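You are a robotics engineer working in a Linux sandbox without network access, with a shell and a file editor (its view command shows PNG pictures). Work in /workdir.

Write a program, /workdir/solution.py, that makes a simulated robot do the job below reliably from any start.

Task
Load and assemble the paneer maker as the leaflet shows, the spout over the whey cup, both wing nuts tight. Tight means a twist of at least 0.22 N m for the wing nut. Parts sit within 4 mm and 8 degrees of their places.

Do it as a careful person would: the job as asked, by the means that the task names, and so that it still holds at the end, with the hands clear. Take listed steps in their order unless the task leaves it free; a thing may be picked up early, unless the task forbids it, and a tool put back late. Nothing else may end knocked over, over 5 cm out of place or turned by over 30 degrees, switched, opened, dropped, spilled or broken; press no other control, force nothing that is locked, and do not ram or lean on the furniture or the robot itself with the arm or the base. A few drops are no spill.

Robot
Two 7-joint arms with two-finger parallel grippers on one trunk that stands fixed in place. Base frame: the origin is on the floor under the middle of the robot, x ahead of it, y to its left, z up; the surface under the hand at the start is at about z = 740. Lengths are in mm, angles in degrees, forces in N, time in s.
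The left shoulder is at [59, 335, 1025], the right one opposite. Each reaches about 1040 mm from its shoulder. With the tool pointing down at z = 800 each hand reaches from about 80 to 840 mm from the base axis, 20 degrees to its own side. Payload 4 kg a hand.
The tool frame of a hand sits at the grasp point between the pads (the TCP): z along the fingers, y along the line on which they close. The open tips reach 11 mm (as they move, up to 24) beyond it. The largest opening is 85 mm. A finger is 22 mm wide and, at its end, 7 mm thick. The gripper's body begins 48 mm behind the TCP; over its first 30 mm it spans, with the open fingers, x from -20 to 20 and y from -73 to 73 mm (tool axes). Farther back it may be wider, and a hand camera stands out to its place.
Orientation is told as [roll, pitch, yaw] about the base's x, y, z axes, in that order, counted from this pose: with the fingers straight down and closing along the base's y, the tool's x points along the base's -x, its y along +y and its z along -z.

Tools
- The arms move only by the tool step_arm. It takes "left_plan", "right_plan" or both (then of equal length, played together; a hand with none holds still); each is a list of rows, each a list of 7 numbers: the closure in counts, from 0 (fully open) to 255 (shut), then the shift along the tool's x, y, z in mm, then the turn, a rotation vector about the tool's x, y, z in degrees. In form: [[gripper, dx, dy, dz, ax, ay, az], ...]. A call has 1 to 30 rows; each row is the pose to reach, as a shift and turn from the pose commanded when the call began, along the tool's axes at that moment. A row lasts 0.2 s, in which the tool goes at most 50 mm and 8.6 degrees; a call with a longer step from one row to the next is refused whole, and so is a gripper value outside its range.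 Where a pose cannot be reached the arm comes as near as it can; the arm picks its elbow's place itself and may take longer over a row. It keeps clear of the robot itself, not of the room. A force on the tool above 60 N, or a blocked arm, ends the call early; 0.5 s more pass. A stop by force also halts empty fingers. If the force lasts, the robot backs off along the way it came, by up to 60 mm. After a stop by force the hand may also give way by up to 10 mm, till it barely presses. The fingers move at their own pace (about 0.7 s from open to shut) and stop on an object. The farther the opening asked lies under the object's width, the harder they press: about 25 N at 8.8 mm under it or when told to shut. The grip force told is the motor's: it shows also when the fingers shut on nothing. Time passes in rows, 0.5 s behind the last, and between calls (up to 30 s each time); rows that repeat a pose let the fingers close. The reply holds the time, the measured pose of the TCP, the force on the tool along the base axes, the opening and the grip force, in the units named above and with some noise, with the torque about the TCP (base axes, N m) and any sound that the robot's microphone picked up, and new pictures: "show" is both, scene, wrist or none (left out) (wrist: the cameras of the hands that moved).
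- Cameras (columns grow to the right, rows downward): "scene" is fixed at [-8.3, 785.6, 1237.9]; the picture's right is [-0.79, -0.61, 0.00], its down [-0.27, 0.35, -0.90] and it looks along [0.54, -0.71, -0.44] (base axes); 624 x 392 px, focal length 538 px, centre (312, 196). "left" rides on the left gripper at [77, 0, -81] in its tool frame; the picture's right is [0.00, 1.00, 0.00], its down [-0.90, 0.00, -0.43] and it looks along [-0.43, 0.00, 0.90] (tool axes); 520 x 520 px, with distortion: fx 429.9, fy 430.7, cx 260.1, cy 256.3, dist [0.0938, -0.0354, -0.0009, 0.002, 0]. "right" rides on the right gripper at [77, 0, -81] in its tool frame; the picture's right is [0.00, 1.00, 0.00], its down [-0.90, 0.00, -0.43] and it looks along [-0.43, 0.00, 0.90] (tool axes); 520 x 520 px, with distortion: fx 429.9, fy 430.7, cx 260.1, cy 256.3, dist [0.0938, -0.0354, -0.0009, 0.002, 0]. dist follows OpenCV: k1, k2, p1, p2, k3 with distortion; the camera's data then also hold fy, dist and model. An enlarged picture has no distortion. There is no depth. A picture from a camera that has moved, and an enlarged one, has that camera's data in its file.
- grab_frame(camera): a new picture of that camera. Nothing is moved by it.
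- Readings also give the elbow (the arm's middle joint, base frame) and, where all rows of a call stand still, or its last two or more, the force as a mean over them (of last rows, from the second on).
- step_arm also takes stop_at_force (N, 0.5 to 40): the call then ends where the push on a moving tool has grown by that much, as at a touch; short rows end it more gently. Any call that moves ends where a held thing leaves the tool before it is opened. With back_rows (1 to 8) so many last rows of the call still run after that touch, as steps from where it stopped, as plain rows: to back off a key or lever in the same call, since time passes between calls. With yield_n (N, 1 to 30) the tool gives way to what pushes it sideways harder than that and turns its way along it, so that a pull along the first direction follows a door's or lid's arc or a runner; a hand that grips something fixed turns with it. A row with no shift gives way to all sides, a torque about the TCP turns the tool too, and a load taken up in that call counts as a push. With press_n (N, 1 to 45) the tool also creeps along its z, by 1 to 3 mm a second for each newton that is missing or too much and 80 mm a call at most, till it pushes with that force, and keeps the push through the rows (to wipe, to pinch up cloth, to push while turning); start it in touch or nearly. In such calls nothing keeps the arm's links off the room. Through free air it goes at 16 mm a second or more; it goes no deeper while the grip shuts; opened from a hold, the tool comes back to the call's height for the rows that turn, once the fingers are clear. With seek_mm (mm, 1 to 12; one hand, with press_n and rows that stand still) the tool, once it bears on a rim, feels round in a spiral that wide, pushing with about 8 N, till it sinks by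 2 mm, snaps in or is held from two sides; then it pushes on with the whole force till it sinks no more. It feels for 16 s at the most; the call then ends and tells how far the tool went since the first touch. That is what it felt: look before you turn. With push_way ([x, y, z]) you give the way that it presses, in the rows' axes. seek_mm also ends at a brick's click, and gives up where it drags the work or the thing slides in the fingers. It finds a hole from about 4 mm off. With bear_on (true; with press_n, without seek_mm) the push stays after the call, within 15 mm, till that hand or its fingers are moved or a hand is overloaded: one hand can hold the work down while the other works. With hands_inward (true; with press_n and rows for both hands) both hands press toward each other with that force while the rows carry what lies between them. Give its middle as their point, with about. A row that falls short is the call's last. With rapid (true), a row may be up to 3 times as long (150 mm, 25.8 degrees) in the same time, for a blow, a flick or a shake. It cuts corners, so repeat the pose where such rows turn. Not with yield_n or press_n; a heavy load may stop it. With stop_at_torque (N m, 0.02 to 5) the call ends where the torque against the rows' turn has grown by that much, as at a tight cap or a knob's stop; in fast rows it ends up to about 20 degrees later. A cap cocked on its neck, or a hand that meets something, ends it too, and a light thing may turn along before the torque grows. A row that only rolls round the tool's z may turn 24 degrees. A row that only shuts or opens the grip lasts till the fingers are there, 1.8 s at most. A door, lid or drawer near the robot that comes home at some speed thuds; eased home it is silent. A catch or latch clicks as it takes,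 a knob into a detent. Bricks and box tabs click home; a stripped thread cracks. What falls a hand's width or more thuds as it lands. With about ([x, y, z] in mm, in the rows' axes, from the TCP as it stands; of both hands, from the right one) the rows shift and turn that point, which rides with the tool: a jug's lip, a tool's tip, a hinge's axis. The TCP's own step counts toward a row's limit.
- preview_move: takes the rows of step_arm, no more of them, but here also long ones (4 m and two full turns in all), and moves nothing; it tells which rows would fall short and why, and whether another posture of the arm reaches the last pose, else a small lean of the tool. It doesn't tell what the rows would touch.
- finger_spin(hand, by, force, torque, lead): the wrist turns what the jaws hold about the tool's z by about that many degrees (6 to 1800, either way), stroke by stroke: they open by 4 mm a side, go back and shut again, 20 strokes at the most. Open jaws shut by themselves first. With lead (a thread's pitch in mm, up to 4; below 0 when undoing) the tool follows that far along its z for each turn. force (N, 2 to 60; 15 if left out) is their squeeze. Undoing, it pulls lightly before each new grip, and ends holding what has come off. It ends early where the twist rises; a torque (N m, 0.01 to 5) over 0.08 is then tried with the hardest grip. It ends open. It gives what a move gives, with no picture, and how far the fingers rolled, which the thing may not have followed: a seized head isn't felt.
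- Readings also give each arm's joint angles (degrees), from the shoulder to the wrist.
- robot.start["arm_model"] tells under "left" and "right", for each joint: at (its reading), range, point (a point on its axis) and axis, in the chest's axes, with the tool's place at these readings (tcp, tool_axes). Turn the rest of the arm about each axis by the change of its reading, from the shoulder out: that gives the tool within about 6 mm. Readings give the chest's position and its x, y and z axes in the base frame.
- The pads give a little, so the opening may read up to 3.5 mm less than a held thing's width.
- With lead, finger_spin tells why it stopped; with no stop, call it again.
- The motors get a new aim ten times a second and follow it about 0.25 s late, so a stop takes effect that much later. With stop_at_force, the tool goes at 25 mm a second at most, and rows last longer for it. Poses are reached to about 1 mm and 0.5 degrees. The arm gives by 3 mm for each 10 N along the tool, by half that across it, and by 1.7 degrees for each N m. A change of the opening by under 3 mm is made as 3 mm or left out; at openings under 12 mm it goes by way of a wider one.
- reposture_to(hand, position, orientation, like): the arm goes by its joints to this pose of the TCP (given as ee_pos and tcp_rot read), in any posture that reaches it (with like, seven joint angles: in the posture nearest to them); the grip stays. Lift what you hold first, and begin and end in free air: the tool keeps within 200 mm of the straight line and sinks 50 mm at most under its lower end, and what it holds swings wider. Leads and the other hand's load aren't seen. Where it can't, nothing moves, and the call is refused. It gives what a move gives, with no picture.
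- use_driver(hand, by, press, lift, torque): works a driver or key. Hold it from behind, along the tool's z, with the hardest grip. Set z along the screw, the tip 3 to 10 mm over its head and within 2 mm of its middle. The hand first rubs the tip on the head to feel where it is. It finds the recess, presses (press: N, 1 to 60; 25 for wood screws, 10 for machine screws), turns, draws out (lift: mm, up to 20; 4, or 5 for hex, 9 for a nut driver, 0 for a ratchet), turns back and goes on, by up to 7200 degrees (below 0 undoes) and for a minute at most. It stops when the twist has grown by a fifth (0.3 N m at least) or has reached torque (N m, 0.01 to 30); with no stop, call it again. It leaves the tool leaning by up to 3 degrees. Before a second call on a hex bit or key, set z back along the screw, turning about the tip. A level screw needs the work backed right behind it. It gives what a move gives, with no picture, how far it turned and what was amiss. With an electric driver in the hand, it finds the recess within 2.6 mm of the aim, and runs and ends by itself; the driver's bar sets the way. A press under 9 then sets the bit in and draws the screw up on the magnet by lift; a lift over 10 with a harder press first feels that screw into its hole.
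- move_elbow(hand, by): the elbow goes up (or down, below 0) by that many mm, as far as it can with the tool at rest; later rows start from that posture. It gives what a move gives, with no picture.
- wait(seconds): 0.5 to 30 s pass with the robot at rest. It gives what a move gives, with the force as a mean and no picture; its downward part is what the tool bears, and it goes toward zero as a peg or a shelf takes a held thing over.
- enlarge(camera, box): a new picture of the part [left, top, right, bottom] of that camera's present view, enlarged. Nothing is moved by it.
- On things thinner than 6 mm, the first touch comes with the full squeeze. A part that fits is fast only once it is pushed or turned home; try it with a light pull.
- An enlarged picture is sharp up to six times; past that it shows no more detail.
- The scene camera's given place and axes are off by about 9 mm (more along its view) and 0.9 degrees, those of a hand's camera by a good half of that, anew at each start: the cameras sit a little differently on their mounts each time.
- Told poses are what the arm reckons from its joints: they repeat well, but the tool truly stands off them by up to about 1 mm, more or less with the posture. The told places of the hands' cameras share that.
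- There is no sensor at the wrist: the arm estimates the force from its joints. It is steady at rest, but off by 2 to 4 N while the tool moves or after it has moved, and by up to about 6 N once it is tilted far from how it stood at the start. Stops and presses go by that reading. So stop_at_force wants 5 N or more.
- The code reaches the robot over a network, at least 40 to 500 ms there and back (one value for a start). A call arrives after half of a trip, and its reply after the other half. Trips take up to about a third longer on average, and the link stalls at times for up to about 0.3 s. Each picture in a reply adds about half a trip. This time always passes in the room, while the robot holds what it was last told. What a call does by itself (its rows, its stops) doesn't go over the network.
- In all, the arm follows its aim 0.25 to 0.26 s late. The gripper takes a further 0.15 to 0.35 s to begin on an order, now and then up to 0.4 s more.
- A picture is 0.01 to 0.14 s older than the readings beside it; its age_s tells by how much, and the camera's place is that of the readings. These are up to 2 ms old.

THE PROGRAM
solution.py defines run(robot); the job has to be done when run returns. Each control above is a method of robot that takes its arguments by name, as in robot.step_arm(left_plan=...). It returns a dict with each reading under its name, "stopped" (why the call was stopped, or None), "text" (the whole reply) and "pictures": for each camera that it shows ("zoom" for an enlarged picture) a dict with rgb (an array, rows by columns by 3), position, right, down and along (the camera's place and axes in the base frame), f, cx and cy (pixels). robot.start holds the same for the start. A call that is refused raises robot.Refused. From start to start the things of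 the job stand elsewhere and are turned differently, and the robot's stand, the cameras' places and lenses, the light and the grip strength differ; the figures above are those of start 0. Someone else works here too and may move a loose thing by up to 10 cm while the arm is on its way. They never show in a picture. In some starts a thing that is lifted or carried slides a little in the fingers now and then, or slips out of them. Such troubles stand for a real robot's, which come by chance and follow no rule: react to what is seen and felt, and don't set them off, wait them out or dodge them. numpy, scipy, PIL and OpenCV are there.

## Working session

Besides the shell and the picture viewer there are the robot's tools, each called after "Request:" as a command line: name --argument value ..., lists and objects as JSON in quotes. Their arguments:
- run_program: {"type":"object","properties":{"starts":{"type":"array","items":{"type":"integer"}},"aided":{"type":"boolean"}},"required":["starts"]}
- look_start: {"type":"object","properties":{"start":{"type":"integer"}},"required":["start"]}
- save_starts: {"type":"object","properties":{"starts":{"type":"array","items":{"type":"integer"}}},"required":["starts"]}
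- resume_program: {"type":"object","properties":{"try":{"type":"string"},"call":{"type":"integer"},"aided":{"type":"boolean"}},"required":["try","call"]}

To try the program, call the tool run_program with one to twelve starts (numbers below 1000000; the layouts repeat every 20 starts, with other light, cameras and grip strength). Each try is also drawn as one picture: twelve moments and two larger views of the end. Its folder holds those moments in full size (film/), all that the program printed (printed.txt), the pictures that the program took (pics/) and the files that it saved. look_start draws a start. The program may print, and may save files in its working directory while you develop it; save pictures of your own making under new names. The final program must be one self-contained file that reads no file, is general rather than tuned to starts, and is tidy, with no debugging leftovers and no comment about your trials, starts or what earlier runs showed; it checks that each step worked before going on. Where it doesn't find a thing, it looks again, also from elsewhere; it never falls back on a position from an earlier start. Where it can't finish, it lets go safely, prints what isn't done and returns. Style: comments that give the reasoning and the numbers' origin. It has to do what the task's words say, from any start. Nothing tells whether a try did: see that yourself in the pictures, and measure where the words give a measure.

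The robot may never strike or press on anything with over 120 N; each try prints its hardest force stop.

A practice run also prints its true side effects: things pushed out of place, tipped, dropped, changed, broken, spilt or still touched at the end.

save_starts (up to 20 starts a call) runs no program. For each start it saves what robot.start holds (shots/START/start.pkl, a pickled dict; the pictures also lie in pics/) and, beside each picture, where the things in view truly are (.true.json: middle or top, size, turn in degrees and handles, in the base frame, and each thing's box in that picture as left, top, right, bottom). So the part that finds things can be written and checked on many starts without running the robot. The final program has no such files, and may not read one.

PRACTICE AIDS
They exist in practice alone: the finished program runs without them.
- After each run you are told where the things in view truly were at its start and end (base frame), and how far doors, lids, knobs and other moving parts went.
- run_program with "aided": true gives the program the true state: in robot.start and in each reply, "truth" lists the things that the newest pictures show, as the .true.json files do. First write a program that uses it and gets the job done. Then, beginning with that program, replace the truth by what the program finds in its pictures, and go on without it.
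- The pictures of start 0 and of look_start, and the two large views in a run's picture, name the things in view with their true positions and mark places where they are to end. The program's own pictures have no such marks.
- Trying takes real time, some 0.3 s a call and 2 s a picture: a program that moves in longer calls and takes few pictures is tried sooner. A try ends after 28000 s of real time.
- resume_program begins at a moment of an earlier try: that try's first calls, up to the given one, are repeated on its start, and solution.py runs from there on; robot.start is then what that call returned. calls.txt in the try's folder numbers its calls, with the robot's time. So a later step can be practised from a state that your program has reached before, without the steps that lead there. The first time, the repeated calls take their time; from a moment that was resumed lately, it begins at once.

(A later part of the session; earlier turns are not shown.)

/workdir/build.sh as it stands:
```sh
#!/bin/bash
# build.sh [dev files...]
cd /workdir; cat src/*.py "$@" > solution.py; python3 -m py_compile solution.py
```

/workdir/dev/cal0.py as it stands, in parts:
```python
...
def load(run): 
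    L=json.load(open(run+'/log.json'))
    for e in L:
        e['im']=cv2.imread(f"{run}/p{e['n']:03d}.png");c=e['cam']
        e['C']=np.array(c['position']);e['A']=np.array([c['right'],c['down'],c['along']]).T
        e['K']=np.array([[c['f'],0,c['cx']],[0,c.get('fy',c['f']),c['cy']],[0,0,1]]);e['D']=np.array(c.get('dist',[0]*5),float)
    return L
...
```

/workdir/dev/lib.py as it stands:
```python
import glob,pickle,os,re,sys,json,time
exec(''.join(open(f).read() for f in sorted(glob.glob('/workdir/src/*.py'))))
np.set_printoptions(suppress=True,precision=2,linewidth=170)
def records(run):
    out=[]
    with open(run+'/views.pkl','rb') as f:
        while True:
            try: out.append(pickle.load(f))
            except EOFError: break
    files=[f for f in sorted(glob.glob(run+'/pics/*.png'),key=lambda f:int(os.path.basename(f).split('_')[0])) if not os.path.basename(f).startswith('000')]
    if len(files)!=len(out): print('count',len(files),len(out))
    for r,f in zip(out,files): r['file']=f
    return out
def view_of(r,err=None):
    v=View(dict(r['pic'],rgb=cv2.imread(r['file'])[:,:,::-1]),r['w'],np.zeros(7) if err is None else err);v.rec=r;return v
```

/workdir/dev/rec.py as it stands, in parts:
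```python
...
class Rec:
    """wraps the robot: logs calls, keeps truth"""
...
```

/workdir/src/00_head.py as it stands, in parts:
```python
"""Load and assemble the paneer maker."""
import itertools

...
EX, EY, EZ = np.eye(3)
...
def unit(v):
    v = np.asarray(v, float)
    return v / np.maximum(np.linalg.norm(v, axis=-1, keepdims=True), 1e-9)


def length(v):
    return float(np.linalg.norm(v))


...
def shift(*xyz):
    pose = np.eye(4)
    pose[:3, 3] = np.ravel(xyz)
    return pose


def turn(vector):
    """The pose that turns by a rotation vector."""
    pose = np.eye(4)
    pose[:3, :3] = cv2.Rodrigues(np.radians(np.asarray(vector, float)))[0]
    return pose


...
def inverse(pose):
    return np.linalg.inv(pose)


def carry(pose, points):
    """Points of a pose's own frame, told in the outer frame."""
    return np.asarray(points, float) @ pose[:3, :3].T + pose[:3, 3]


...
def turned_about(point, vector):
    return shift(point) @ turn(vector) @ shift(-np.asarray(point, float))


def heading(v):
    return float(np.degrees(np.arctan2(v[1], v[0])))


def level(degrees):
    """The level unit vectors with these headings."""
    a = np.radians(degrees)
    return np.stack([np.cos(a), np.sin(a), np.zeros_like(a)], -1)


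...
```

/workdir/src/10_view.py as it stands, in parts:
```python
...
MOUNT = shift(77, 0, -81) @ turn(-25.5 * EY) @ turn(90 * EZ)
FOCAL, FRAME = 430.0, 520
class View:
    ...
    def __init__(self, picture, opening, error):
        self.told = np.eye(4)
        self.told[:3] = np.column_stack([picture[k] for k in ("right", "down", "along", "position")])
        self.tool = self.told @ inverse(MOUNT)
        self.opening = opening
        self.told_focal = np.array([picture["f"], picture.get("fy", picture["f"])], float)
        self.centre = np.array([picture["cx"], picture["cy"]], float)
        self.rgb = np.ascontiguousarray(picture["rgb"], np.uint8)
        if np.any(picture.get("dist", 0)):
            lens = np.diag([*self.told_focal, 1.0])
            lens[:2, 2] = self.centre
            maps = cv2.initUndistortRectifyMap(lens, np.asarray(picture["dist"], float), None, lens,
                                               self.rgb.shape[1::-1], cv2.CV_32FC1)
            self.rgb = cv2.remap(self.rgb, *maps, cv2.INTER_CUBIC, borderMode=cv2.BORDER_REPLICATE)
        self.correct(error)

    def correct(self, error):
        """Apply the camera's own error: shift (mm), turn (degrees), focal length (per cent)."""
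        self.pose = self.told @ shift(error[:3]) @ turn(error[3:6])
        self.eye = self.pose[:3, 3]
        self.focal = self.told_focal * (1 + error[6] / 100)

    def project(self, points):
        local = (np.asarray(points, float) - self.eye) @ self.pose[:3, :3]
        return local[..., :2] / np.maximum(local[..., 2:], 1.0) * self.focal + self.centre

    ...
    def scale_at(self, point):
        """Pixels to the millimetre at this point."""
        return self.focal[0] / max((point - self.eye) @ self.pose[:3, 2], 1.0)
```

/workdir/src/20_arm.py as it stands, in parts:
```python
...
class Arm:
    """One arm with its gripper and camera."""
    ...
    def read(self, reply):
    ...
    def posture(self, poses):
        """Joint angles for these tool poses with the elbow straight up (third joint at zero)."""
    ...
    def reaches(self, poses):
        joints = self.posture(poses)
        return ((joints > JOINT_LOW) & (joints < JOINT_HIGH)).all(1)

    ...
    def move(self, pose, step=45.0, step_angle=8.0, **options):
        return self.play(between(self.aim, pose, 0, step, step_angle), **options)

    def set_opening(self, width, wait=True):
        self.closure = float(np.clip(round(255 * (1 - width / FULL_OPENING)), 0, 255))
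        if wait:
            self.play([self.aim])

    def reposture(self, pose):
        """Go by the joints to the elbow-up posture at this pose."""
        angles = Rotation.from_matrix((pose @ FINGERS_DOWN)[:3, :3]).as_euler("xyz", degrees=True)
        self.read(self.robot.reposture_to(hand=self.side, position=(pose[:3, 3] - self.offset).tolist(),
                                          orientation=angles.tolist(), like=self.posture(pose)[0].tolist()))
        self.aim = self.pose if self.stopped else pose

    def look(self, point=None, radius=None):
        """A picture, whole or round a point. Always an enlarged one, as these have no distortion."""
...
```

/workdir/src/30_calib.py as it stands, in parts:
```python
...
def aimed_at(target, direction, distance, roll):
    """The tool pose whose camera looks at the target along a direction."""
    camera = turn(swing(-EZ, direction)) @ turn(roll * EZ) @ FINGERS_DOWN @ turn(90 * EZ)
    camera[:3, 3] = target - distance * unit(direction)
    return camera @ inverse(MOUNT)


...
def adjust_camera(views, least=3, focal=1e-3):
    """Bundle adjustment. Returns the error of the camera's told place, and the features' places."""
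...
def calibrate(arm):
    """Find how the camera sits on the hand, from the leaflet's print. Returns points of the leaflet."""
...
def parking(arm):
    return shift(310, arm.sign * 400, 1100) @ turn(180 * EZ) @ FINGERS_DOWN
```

```bash
cd /workdir; python3 - <<'E'
s=open('src/10_view.py').read()
i=s.index('        if np.any(picture.get("dist"');j=s.index('        self.correct(error)')
s=s[:i]+'        self.slopes = {}\n'+s[j:]
s=s.replace('np.array([picture["cx"], picture["cy"]], float)','np.array([picture["cx"], picture["cy"]]) - 0.5     # told from the pixels\' corner')
s=s.replace('np.array([picture["f"], picture.get("fy", picture["f"])], float)','float(picture["f"])').replace('self.focal[0]','self.focal')
open('src/10_view.py','w').write(s)
E
cat >> dev/lib.py <<'E'
def run_of(i): return glob.glob(f'/workdir/runs/00[678]_start{i}')[0]
def cal_of(run):
    f=run+'/cal.pkl'
    f='/workdir/tmp/cal_'+os.path.basename(run)+'.pkl'
    if not os.path.exists(f):
        R=records(run);out={}
        for side in('left','right'):
            V=[view_of(r) for r in R if r['tag']=='cal' and r['cam']==side]
            out[side]=adjust_camera(V);out[side+'f']=adjust_camera(V,focal=1)[0]
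        pickle.dump(out,open(f,'wb'))
    return pickle.load(open(f,'rb'))
def views_of(i,tag,side=None):
    run=run_of(i);c=cal_of(run)
    return [view_of(r,c[r['cam']][0]) for r in records(run) if r['tag']==tag and side in(None,r['cam'])]
def truth_of(i): return json.load(open(f'/workdir/shots/{i%20}/pics/000_scene.true.json'))['things']
def plane_pic(v,T,xr,yr,k,step=10):
    xs=np.arange(xr[0],xr[1],1/k);ys=np.arange(yr[1],yr[0],-1/k)
    P=np.dstack([*np.meshgrid(xs,ys),np.zeros((len(ys),len(xs)))]);uv=v.project(carry(T,P)).astype('f4')
    im=cv2.remap(v.rgb[:,:,::-1],uv[...,0],uv[...,1],cv2.INTER_CUBIC)
    for x in range(int(np.ceil(xr[0]/step))*step,xr[1],step):
        for y in range(int(np.ceil(yr[0]/step))*step,yr[1],step):
            cv2.circle(im,(int((x-xr[0])*k),int((yr[1]-y)*k)),1,(255,255,0),-1)
        if x%(2*step)==0:cv2.putText(im,str(x),(int((x-xr[0])*k)-8,10),0,.35,(0,255,255))
    for y in range(int(np.ceil(yr[0]/step))*step,yr[1],step): cv2.putText(im,str(y),(0,int((yr[1]-y)*k)+3),0,.35,(0,255,255))
    return im
def hcat(ims):
    H=max(i.shape[0] for i in ims);return np.hstack([cv2.copyMakeBorder(i,0,H-i.shape[0],0,4,0) for i in ims])
def vcat(ims):
    W=max(i.shape[1] for i in ims);return np.vstack([cv2.copyMakeBorder(i,0,4,0,W-i.shape[1],0) for i in ims])
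def grid(ims,c): return vcat([hcat(ims[i:i+c]) for i in range(0,len(ims),c)])
E
cat > tmp/a.py <<'E'
exec(open('dev/lib.py').read())
F=[]
for i in range(20):
    c=cal_of(run_of(i));F+=[c['leftf'][6],c['rightf'][6]]
    o=[]
    for s in('left','right'):
        P=c[s][1];P=P[P[:,2]>800]
        for _ in range(4):
            m=P.mean(0);n=np.linalg.svd(P-m,full_matrices=False)[2][2];n*=np.sign(n[0]);d=(P-m)@n;P=P[abs(d)<max(1,2.5*d.std())]
        o.append((m,n,P))
    P=np.vstack([o[0][2],o[1][2]]);a=P@unit(np.cross(EZ,n))
    print(i,n,((o[0][0]-o[1][0])@n).round(2),np.ptp(a).round(),P[:,2].max().round(),end=' ; ')
print(np.mean(F),np.std(F))
V=views_of(0,'base')+views_of(0,'survey');B=shift(468,32,740)@turn(169*EZ)
V3=views_of(3,'base');B3=shift(562,-78,740)@turn(-75*EZ)
cv2.imwrite('tmp/m.png',hcat([plane_pic(V[5],B@shift(0,0,20),(-120,120),(-110,110),3.2),plane_pic(V3[0],B3@shift(0,25,0)@turn(90*EX),(-110,110),(0,220),3.2),V3[0].rgb[:,:,::-1]]))
E
python3 tmp/a.py
```

```text
0 [ 0.87  0.01 -0.5 ] -2.78 401.0 1003.0 ; 1 [ 0.87 -0.04 -0.5 ] 0.0 399.0 1003.0 ; 2 [ 0.86  0.1  -0.5 ] -0.3 391.0 1000.0 ; 3 [ 0.85  0.17 -0.5 ] -1.19 405.0 1004.0 ; 4 [ 0.86 -0.11 -0.5 ] 0.61 398.0 1002.0 ; 5 [ 0.85  0.14 -0.5 ] -0.21 406.0 1002.0 ; 6 [ 0.87 -0.02 -0.5 ] 0.18 403.0 1003.0 ; 7 [ 0.86  0.07 -0.5 ] -1.14 408.0 1004.0 ; 8 [ 0.87  0.05 -0.5 ] -0.26 404.0 1004.0 ; 9 [ 0.86 -0.12 -0.5 ] 0.28 403.0 1002.0 ; 10 [ 0.86  0.07 -0.5 ] -1.38 402.0 1003.0 ; 11 [ 0.87  0.02 -0.5 ] -1.61 405.0 1003.0 ; 12 [ 0.86  0.11 -0.5 ] -2.0 405.0 1001.0 ; 13 [ 0.86  0.1  -0.5 ] -1.54 405.0 1005.0 ; 14 [ 0.87 -0.02 -0.5 ] -2.01 406.0 1004.0 ; 15 [ 0.86 -0.09 -0.5 ] -0.56 403.0 1004.0 ; 16 [ 0.86 -0.11 -0.5 ] -0.8 396.0 1002.0 ; 17 [ 0.86  0.09 -0.5 ] 0.31 411.0 1003.0 ; 18 [ 0.86 -0.06 -0.5 ] -0.75 397.0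 1003.0 ; 19 [ 0.87 -0.02 -0.5 ] 1.91 397.0 1000.0 ; 0.19789622895540038 0.17779279526394717
```

View /workdir/tmp/m.png

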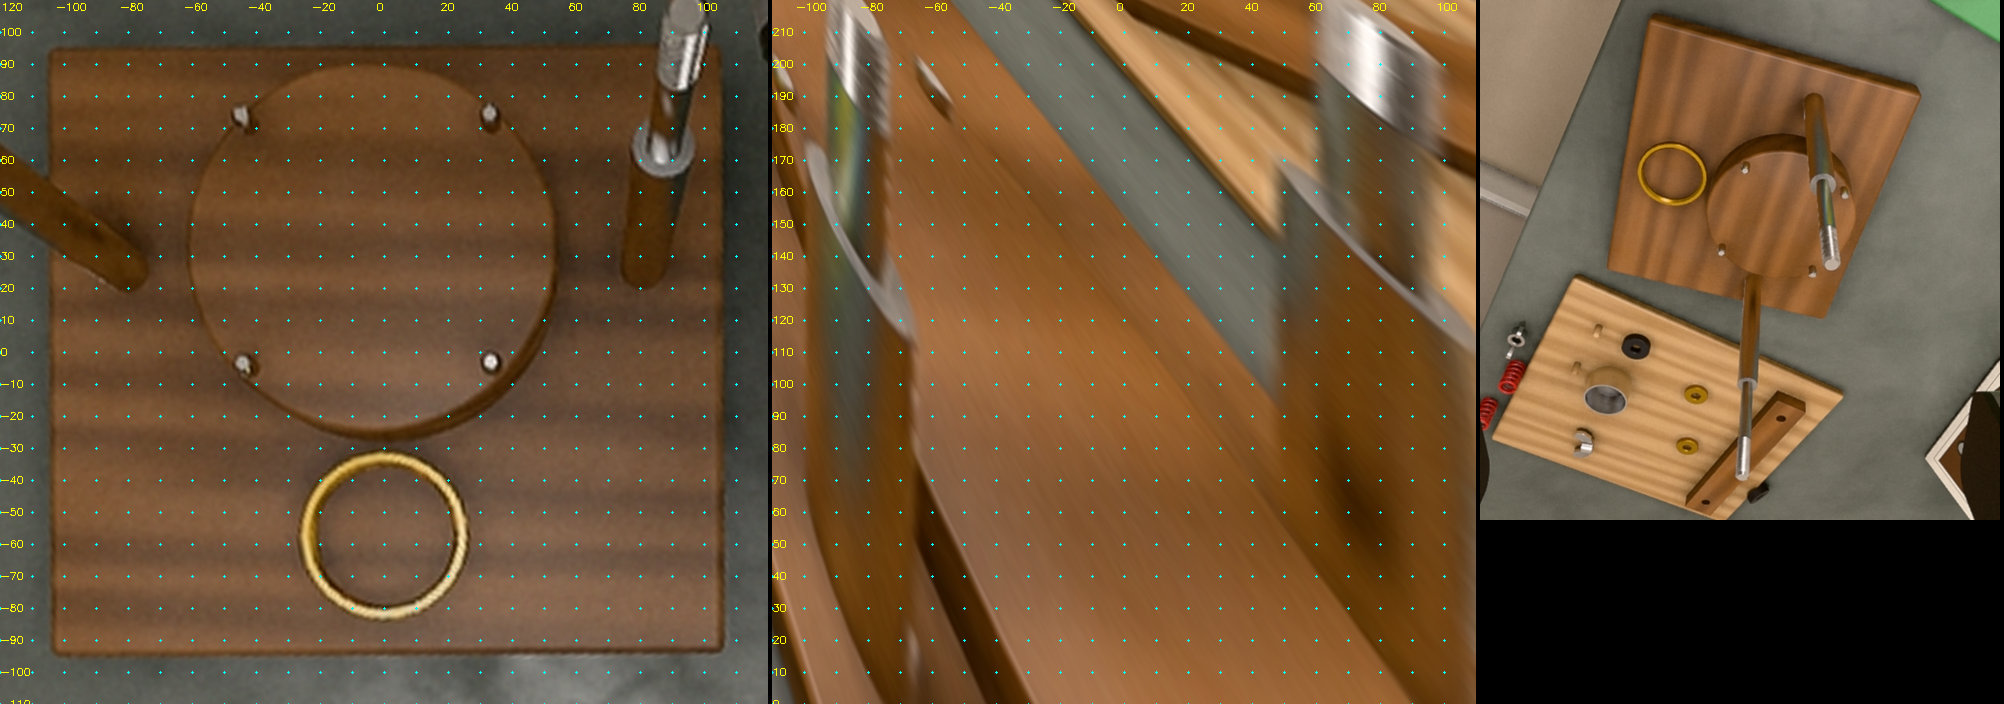

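```bash
cd /workdir; cat > src/05_shapes.py <<'E'

# ---------------------------------------------------------------- solids
# A solid tells its edges as seen from an eye, which lines of sight it blocks, how far points
# are from it, and points on its skin.

GRAZE = 0.35      # a line of sight may cut this deep into a solid and still count as free


class Tube:
    """A cylinder along z, hollow if it has a bore, with bevelled rims."""

    def __init__(self, radius, low, high, bore=0.0, bevel=0.0, bore_bevel=0.0, at=(0, 0)):
        self.radius, self.low, self.high, self.bore = radius, low, high, bore
        self.at = np.array([*at, 0.0])
        self.slack = GRAZE + max(bevel, bore_bevel) / 2
        self.side = (low + bevel, high - bevel)
        rims = []     # radius, height, and the slopes (0: outward, 90: upward) of the faces that meet there
        for z, up in ((high, 1), (low, -1)):
            rims += ([(radius - bevel, z, 90 * up, 45 * up), (radius, z - up * bevel, 45 * up, 0)]
                     if bevel else [(radius, z, 90 * up, 0)])
            if bore:
                rims += ([(bore + bore_bevel, z, 90 * up, 135 * up), (bore, z - up * bore_bevel, 135 * up, 180)]
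                         if bore_bevel else [(bore, z, 90 * up, 180)])
        self.rims = np.array(rims, float)

    def edges(self, eye, step):
        eye = eye - self.at
        out = level(np.linspace(0, 360, max(10, int(6.3 * self.radius / step)), endpoint=False))
        r, z, *slopes = self.rims.T[:, :, None, None]
        points = r * out + z * EZ
        facing = np.any([((np.cos(s) * out + np.sin(s) * EZ) * (eye - points)).sum(-1) > 0
                         for s in np.radians(slopes)], 0)
        points, ways = points[facing], np.broadcast_to(np.cross(EZ, out), points.shape)[facing]
        if length(eye[:2]) > 1.5 * self.radius:       # the two outlines of the side
            aside = np.degrees(np.arccos(self.radius / length(eye[:2])))
            heights = np.arange(self.side[0] + step / 2, self.side[1], step * length(eye) / length(eye[:2]))
            sides = (self.radius * level(heading(eye) + np.array([[aside], [-aside]]))
                     + heights[:, None] * EZ).reshape(-1, 3)
            points, ways = np.vstack([points, sides]), np.vstack([ways, np.tile(EZ, (len(sides), 1))])
        return points + self.at, ways

    def blocks(self, points, eye):
        start, ray = points - self.at, eye - points + 1e-9
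        ends = (np.array([[self.low + self.slack], [self.high - self.slack]]) - start[:, 2]) / ray[:, 2]
        a, b = (ray[:, :2] ** 2).sum(1), (start[:, :2] * ray[:, :2]).sum(1)
        c = (start[:, :2] ** 2).sum(1)
        half = np.sqrt(np.maximum(b * b - a * (c - (self.radius - self.slack) ** 2), 0))
        enter = np.maximum(np.maximum(ends.min(0), (-b - half) / a), 0)
        leave = np.minimum(np.minimum(ends.max(0), (-b + half) / a), 1)
        widest = np.maximum(*[a * t * t + 2 * b * t + c for t in (enter, leave)])
        return (enter < leave) & (widest > (self.bore + self.slack) ** 2 * bool(self.bore))

    def distance(self, points):
        r = np.hypot(points[..., 0] - self.at[0], points[..., 1] - self.at[1])
        out = np.maximum(r - self.radius, self.bore - r) if self.bore else r - self.radius
        up = np.maximum(self.low - points[..., 2], points[..., 2] - self.high)
        return np.where((out > 0) & (up > 0), np.hypot(out, up), np.maximum(out, up))

    def skin(self, step):
        rings = [(self.radius, z) for z in spaced(self.low, self.high, step)]
        rings += [(r, z) for r in spaced(self.bore, self.radius, 2 * step)[:-1] for z in (self.low, self.high)]
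        return np.vstack([r * level(np.linspace(0, 360, max(8, int(6.3 * r / step)), endpoint=False)) + z * EZ
                          for r, z in rings]) + self.at


def spaced(a, b, step):
    """Evenly spaced values or points from a to b, at most a step apart."""
    return np.linspace(a, b, int(np.ceil(length(np.subtract(b, a)) / step)) + 1)


class Prism:
    """A convex outline (anticlockwise) drawn out along z, then put at a pose."""

    def __init__(self, outline, low, high, pose=np.eye(4)):
        count = len(outline)
        below, above = (carry(pose, np.column_stack([outline, np.full(count, z)])) for z in (low, high))
        self.corners = np.vstack([below, above])
        up = pose[:3, 2]
        self.normals = np.vstack([unit(np.cross(np.roll(below, -1, 0) - below, up)), -up, up])
        self.limits = (self.normals * np.vstack([below, below[0], above[0]])).sum(1)
        self.lines = []      # the two ends of each edge, and the two faces that meet there
        for i in range(count):
            j = (i + 1) % count
            self.lines += [(below[i], below[j], i, count), (above[i], above[j], i, count + 1),
                           (below[j], above[j], i, j)]
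        self.samples = {}

    def edges(self, eye, step):
        if step not in self.samples:
            rows = []
            for a, b, *faces in self.lines:
                marks = spaced(a, b, step)
                rows += [(*point, *unit(b - a), *faces) for point in (marks[1:] + marks[:-1]) / 2]
            self.samples[step] = np.array(rows)
        rows = self.samples[step]
        rows = rows[(self.normals @ eye > self.limits)[rows[:, 6:].astype(int)].any(1)]
        return rows[:, :3], rows[:, 3:6]

    def blocks(self, points, eye):
        rate = (eye - points) @ self.normals.T + 1e-9
        crossing = (self.limits - GRAZE - points @ self.normals.T) / rate
        return np.where(rate < 0, crossing, 0).max(1) < np.where(rate > 0, crossing, 1).min(1)

    def distance(self, points):
        return (points @ self.normals.T - self.limits).max(-1)

    def skin(self, step):
        return np.vstack([spaced(a, b, step) for a, b, *_ in self.lines])


def box(x, y, z, pose=np.eye(4)):
    (x0, x1), (y0, y1) = sorted(x), sorted(y)
    return Prism([(x0, y0), (x1, y0), (x1, y1), (x0, y1)], *sorted(z), pose)


class Shape:
    """A rigid thing made of solids."""

    def __init__(self, *solids):
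        self.solids = solids

    @functools.cached_property
    def skin(self):
        return np.vstack([solid.skin(4.0) for solid in self.solids])

    @functools.cached_property
    def middle(self):
        return (self.skin.min(0) + self.skin.max(0)) / 2

    @functools.cached_property
    def radius(self):
        return np.linalg.norm(self.skin - self.middle, axis=1).max()

    def edges(self, eye):
        """Points on the edges that the eye sees, and the edges' directions."""
        points, ways = map(np.vstack, zip(*[solid.edges(eye, self.radius ** 0.75 / 7) for solid in self.solids]))
        free = ~self.blocks(points, eye)
        return points[free], ways[free]

    def blocks(self, points, eye):
        return np.any([solid.blocks(points, eye) for solid in self.solids], 0)

    def distance(self, points):
        return np.min([solid.distance(points) for solid in self.solids], 0)


# ---------------------------------------------------------------- the hand's shape (tool frame)

def tip_reach(opening):
    """How far the tips stand beyond the TCP: the fingers swing on 57 mm links."""
    return np.sqrt(57.15 ** 2 - (opening / 2 - 5.5) ** 2) - 32.85


@functools.cache
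def fingers(opening):
    half, tip = opening / 2, tip_reach(opening)
    return Shape(*[box((-wide, wide), (side * (half + near), side * (half + far)), (tip - back, tip - front))
                   for side in (-1, 1)
                   for wide, near, far, front, back in ((11, 0, 7.5, 0, 38), (8, 7, 15, 7, 40), (19.5, 2, 31, 37, 62))])


@functools.cache
def hand(opening):
    return Shape(*fingers(opening).solids,
                 box((-20, 20), (-74, 74), (-100, -46)),                          # knuckles and palm
                 Tube(40, -140, -80), Tube(48, -360, -135),                       # body, wrist
                 box((-16, 16), (-16, 16), (-28, 3), MOUNT),                      # camera
                 box((30, 75), (-10, 10), (-125, -90)),                           # its bracket
                 box((30, 88), (-47, 47), (-170, -135)),                          # the wrist's own camera
                 box((-59, -30), (-19, 19), (-120, -70)))                         # the box at the back

E
sed -i 's/^import itertools/import functools\nimport itertools/' src/00_head.py
cat >> src/10_view.py <<'E'
    def edge_field(self, blur=1.1):
        """The colour gradient's products xx, xy, yy; a step of one per cent in brightness gives 1."""
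        if blur not in self.slopes:
            self.slopes[blur] = gradient_products(self.rgb, blur)
        return self.slopes[blur]

    def shows(self, points, others=()):
        """Which points are in the picture, hidden neither by the fingers nor by other (shape, pose) pairs."""
        pixels = self.project(points)
        shown = ((pixels > 2) & (pixels < FRAME - 3)).all(-1)
        for shape, pose in [(fingers(round(self.opening + 1.2)), self.tool), *others]:
            back = inverse(pose)
            shown &= ~shape.blocks(carry(back, points), carry(back, self.eye))
        return shown


def gradient_products(rgb, blur):
    smooth = cv2.GaussianBlur(np.log(rgb.astype(np.float32) + 30), (0, 0), blur)
    gx, gy = (cv2.Sobel(smooth, -1, *order, scale=33 * blur) for order in ((1, 0), (0, 1)))
    return np.dstack([(gx * gx).mean(2), (gx * gy).mean(2), (gy * gy).mean(2)])


def sample(image, pixels):
    pixels = np.asarray(pixels, np.float32)
    return cv2.remap(image, pixels[..., 0], pixels[..., 1], cv2.INTER_LINEAR)


# ---------------------------------------------------------------- fitting shapes to pictures

def edge_matches(shape, pose, view, reach, others):
    """For each visible edge point: how it moves across itself with the pose (mm per mm or degree,
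    about the shape's middle), and the offsets (mm) and strengths (0 to 1) of the edges near it."""
    points, ways = shape.edges(carry(inverse(pose), view.eye))
    points, ways = carry(pose, points), ways @ pose[:3, :3].T
    across = np.cross(ways, unit(points - view.eye))
    keep = view.shows(points, others) & (np.linalg.norm(across, axis=1) > 0.3)
    if not keep.any():
        return np.zeros((0, 6)), np.zeros((0, 4)), np.zeros((0, 4))
    points, across = points[keep], unit(across[keep])
    pixels = view.project(points)
    along = unit(view.project(points + 0.1 * ways[keep]) - pixels)
    normal = along[:, ::-1] * [-1, 1]
    scale = 10 * ((view.project(points + 0.1 * across) - pixels) * normal).sum(1)
    span = int(reach * np.abs(scale).mean()) + 4
    steps = np.arange(-span, span + 1)
    xx, xy, yy = np.moveaxis(sample(view.edge_field(), pixels[:, None] + steps[:, None] * normal[:, None]), -1, 0)
    nx, ny = normal.T[:, :, None]
    square = xx * nx * nx + 2 * xy * nx * ny + yy * ny * ny
    slope = np.sqrt(np.maximum(square - 4 * (xx + yy - square), 0))     # only edges that run the same way
    before, here, after = slope[:, :-2], slope[:, 1:-1], slope[:, 2:]
    peaks = here * (here >= before) * (here > after)
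    places = steps[1:-1] + (after - before) / (2 * np.maximum(2 * here - before - after, 1e-6)) * (peaks > 0)
    best = np.argsort(-peaks, 1)[:, :4]
    peaks, places = np.take_along_axis(peaks, best, 1), np.take_along_axis(places, best, 1)
    motion = np.hstack([across, np.radians(np.cross(points - carry(pose, shape.middle), across))])
    return motion, places / scale[:, None], peaks ** 2 / (peaks ** 2 + 7.0 ** 2)     # grain gives about 2


def fit(shape, pose, views, reach=3.0, spread=(10, 10, 10, 20, 20, 20), axes=np.eye(3), others=()):
    """Move a shape till its edges lie on those of the pictures; the search narrows from reach (mm).

    spread says how far the pose may be off, along and about the axes. Returns the pose and its
    score: the share of the visible edges that the pictures bear out."""
    finest = max(0.12, 0.7 / max(view.scale_at(carry(pose, shape.middle)) for view in views))
    frame = np.kron(np.eye(2), axes)
    stiffness = frame @ np.diag(1 / np.square(spread, dtype=float)) @ frame.T
    gone, score = np.zeros(6), 0.0
    for width in np.r_[np.geomspace(max(reach / 2, finest), finest, 6), finest]:
        motion, places, strength = map(np.concatenate, zip(*[edge_matches(shape, pose, view, 2.2 * width, others)
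                                                             for view in views]))
        if len(motion) < 12:
            return pose, 0.0
        change, rows = np.zeros(6), np.arange(len(motion))
        for _ in range(4):
            weights = strength * np.exp(-0.5 * ((places - (motion @ change)[:, None]) / width) ** 2)
            nearest = weights.argmax(1)
            # Neighbouring points err alike, so all of them count as thirty.
            weighted = motion.T * weights[rows, nearest] * 30 / (len(motion) * width ** 2)
            change = np.linalg.solve(weighted @ motion + stiffness, weighted @ places[rows, nearest] - stiffness @ gone)
        gone += change
        pose = shift(change[:3]) @ turned_about(carry(pose, shape.middle), change[3:]) @ pose
        score = weights.max(1).mean()
    return pose, float(score)

E
cat >> dev/lib.py <<'E'
def draw(v,items,size=None,text='',crop=None):
    k=1 if size is None else size/520
    im=cv2.resize(v.rgb[:,:,::-1],None,fx=k,fy=k,interpolation=cv2.INTER_CUBIC if k>1 else cv2.INTER_AREA)
    for shape,pose in items:
        P,_=shape.edges(carry(inverse(pose),v.eye));P=carry(pose,P)
        for u in (v.project(P)+.5)*k-.5:
            if (abs(u)<3000).all(): cv2.circle(im,tuple((u*16).astype(int)),12,(255,0,255),-1,cv2.LINE_AA,4)
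    cv2.putText(im,text,(3,14),0,.45,(0,255,255),1);return im
def tune(make,params,names,sets,step=.2,n=3):
    "coordinate search of dims. sets: [(pose,views)]"
    params=dict(params)
    def sc(p):
        sh=make(**p);r=[fit(sh,T,V,.6) for T,V in sets];return np.mean([x[1] for x in r]),[(x[0],s[1]) for x,s in zip(r,sets)]
    best,sets=sc(params)
    for st in (step*2,step,step/2)[:n]:
        for nm in names:
            b=params[nm]
            for d in (-3,-2,-1,1,2,3):
                if b+d*st<0<=b: continue
                s,ss=sc(dict(params,**{nm:b+d*st}))
                if s>best+1e-4: best=s;params[nm]=round(b+d*st,2);new=ss
            _,sets=sc(params)
    return params,round(best,3),sets
E
cat > dev/t3.py <<'E'
def run(robot):
    import sys
    sys.stdout=open('out.txt','w',buffering=1)
    robot=Rec(robot)
    L,R=Arm(robot,'left'),Arm(robot,'right')
    for A in (L,R):
        P=A.aim.copy();P[2,3]=1120;A.move(P);A.reposture(parking(A))
    B=shift(468,32,740)@turn(169*EZ)
    def shots(A,X,dirs,items,dist=330):
        for az,down in dirs:
            c=[aimed_at(np.array(X,float),unit(level(az)*np.cos(np.radians(down))-np.sin(np.radians(down))*EZ),dist,r) for r in range(0,360,15)]
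            c=[p for p in c if A.reaches(p)[0] and p[2,3]>(990 if abs(X[1])<100 else 880)]
            if not c: print('none',X,az,down);continue
            p=min(c,key=lambda p:p[2,2]+abs(A.posture(p)[0,6])/1000)
            A.move(shift(0,0,max(0,1060-A.aim[2,3]))@A.aim);A.reposture(shift(0,0,max(0,1060-p[2,3]))@p);A.move(p)
            for tag,x,rad in items: robot.tag=tag;A.look(np.array(x,float),rad)
    for A in (L,R):
        robot.tag='cal';calibrate(A)
        if A is L:
            shots(A,[480,330,760],[(0,85),(30,50),(90,55)],[('dish',[606,411,759],72),('disc',[378,370,754],34),('cake',[474,343,758],34),('hoop',[561,238,781],50),('follower',[451,232,768],38),('mat',[480,330,750],220)],380)
        else:
            shots(A,[450,-260,760],[(0,85),(20,50),(-90,60),(90,55)],[('cup',[344,-166,762],30),('spring',[399,-175,765],22),('seat',[464,-231,754],18),('washer',[510,-348,752],18),('nut',[366,-258,758],26),('bar',[580,-236,757],110),('board',[450,-260,750],200)],330)
            p1,p2=carry(B,[[80,26,0],[-80,26,0]])
            shots(A,[468,10,870],[(60,35),(100,40),(80,60),(20,50)],[('base',[468,20,830],170),('ped',[468,32,780],85),('tip1',p1+197*EZ,25),('tip2',p2+197*EZ,25),('sh1',p1+140*EZ,25)],380)
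            robot.tag='fingers'
            A.reposture(aimed_at(np.array([450,-260,750.]),-EZ,260,180))
            for w in (85,70,55,40,25,10): A.set_opening(w);A.look()
            A.set_opening(85)
        A.move(shift(0,0,max(0,1060-A.aim[2,3]))@A.aim);A.reposture(parking(A))
E
./build.sh dev/rec.py dev/t3.py
```

```text
(no output)
```

Request:
run_program --starts '[0]'

```text
start 0: the program crashed; ended at 166 s after 64 calls; force stops 0; side effects: none; picture: runs/009_start0/film.png
truly, at the start (base frame, mm): paneer maker base middle [468.0, 32.0, 846.0], turned 169.0 degrees; drip dish middle [606.0, 411.0, 759.0], turned -40.0 degrees; whey cup middle [344.0, -166.0, 762.0], turned 71.0 degrees; drain disc middle [378.0, 370.0, 754.0], turned 103.0 degrees; cake of curd middle [474.0, 343.0, 758.0], turned -72.0 degrees; drain disc middle [474.0, 450.0, 754.0], turned -84.0 degrees; cake of curd middle [369.0, 218.0, 758.0], turned 9.0 degrees; cheese hoop middle [561.0, 238.0, 781.0], turned 23.0 degrees; follower middle [451.0, 232.0, 768.0], turned 13.0 degrees; press bar middle [580.0, -236.0, 757.0], turned -76.0 degrees; spring seat middle [319.0, -354.0, 750.0], turned 89.0 degrees; press spring middle [399.0, -175.0, 765.0], turned 130.0 degrees; thick washer middle [477.0, -172.0, 752.0], turned 149.0 degrees; spring seat middle [464.0, -231.0, 754.0], turned -19.0 degrees; press spring middle [512.0, -289.0, 765.0], turned 164.0 degrees; thick washer middle [510.0, -348.0, 752.0], turned -173.0 degrees
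truly, at the end (base frame, mm): paneer maker base middle [468.0, 32.0, 846.0], turned 169.0 degrees; drip dish middle [606.0, 411.0, 759.0], turned -40.0 degrees; whey cup middle [344.0, -166.0, 762.0], turned 71.0 degrees; drain disc middle [378.0, 370.0, 754.0], turned 103.0 degrees; cake of curd middle [474.0, 343.0, 758.0], turned -72.0 degrees; drain disc middle [474.0, 450.0, 754.0], turned -84.0 degrees; cake of curd middle [369.0, 218.0, 758.0], turned 9.0 degrees; cheese hoop middle [561.0, 238.0, 781.0], turned 23.0 degrees; follower middle [451.0, 232.0, 768.0], turned 13.0 degrees; press bar middle [580.0, -236.0, 757.0], turned -76.0 degrees; spring seat middle [319.0, -354.0, 750.0], turned 89.0 degrees; press spring middle [399.0, -175.0, 765.0], turned 130.0 degrees; thick washer middle [477.0, -172.0, 752.0], turned 149.0 degrees; spring seat middle [464.0, -231.0, 754.0], turned -19.0 degrees; press spring middle [512.0, -289.0, 765.0], turned 164.0 degrees; thick washer middle [510.0, -348.0, 752.0], turned -173.0 degrees
Traceback (most recent call last):
  File "solution.py", line 659, in run
    robot.tag='cal';calibrate(A)
                    ~~~~~~~~~^^^
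  File "solution.py", line 605, in calibrate
    arm.reposture(pose)
    ~~~~~~~~~~~~~^^^^^^
  File "solution.py", line 489, in reposture
    self.read(self.robot.reposture_to(hand=self.side, position=(pose[:3, 3] - self.offset).tolist(),
              ~~~~~~~~~~~~~~~~~~~~~~~^^^^^^^^^^^^^^^^^^^^^^^^^^^^^^^^^^^^^^^^^^^^^^^^^^^^^^^^^^^^^^^
  File "solution.py", line 626, in call
    try: r=fn(**kw)
           ~~^^^^^^
Refused: it found no way there; nothing moved
```

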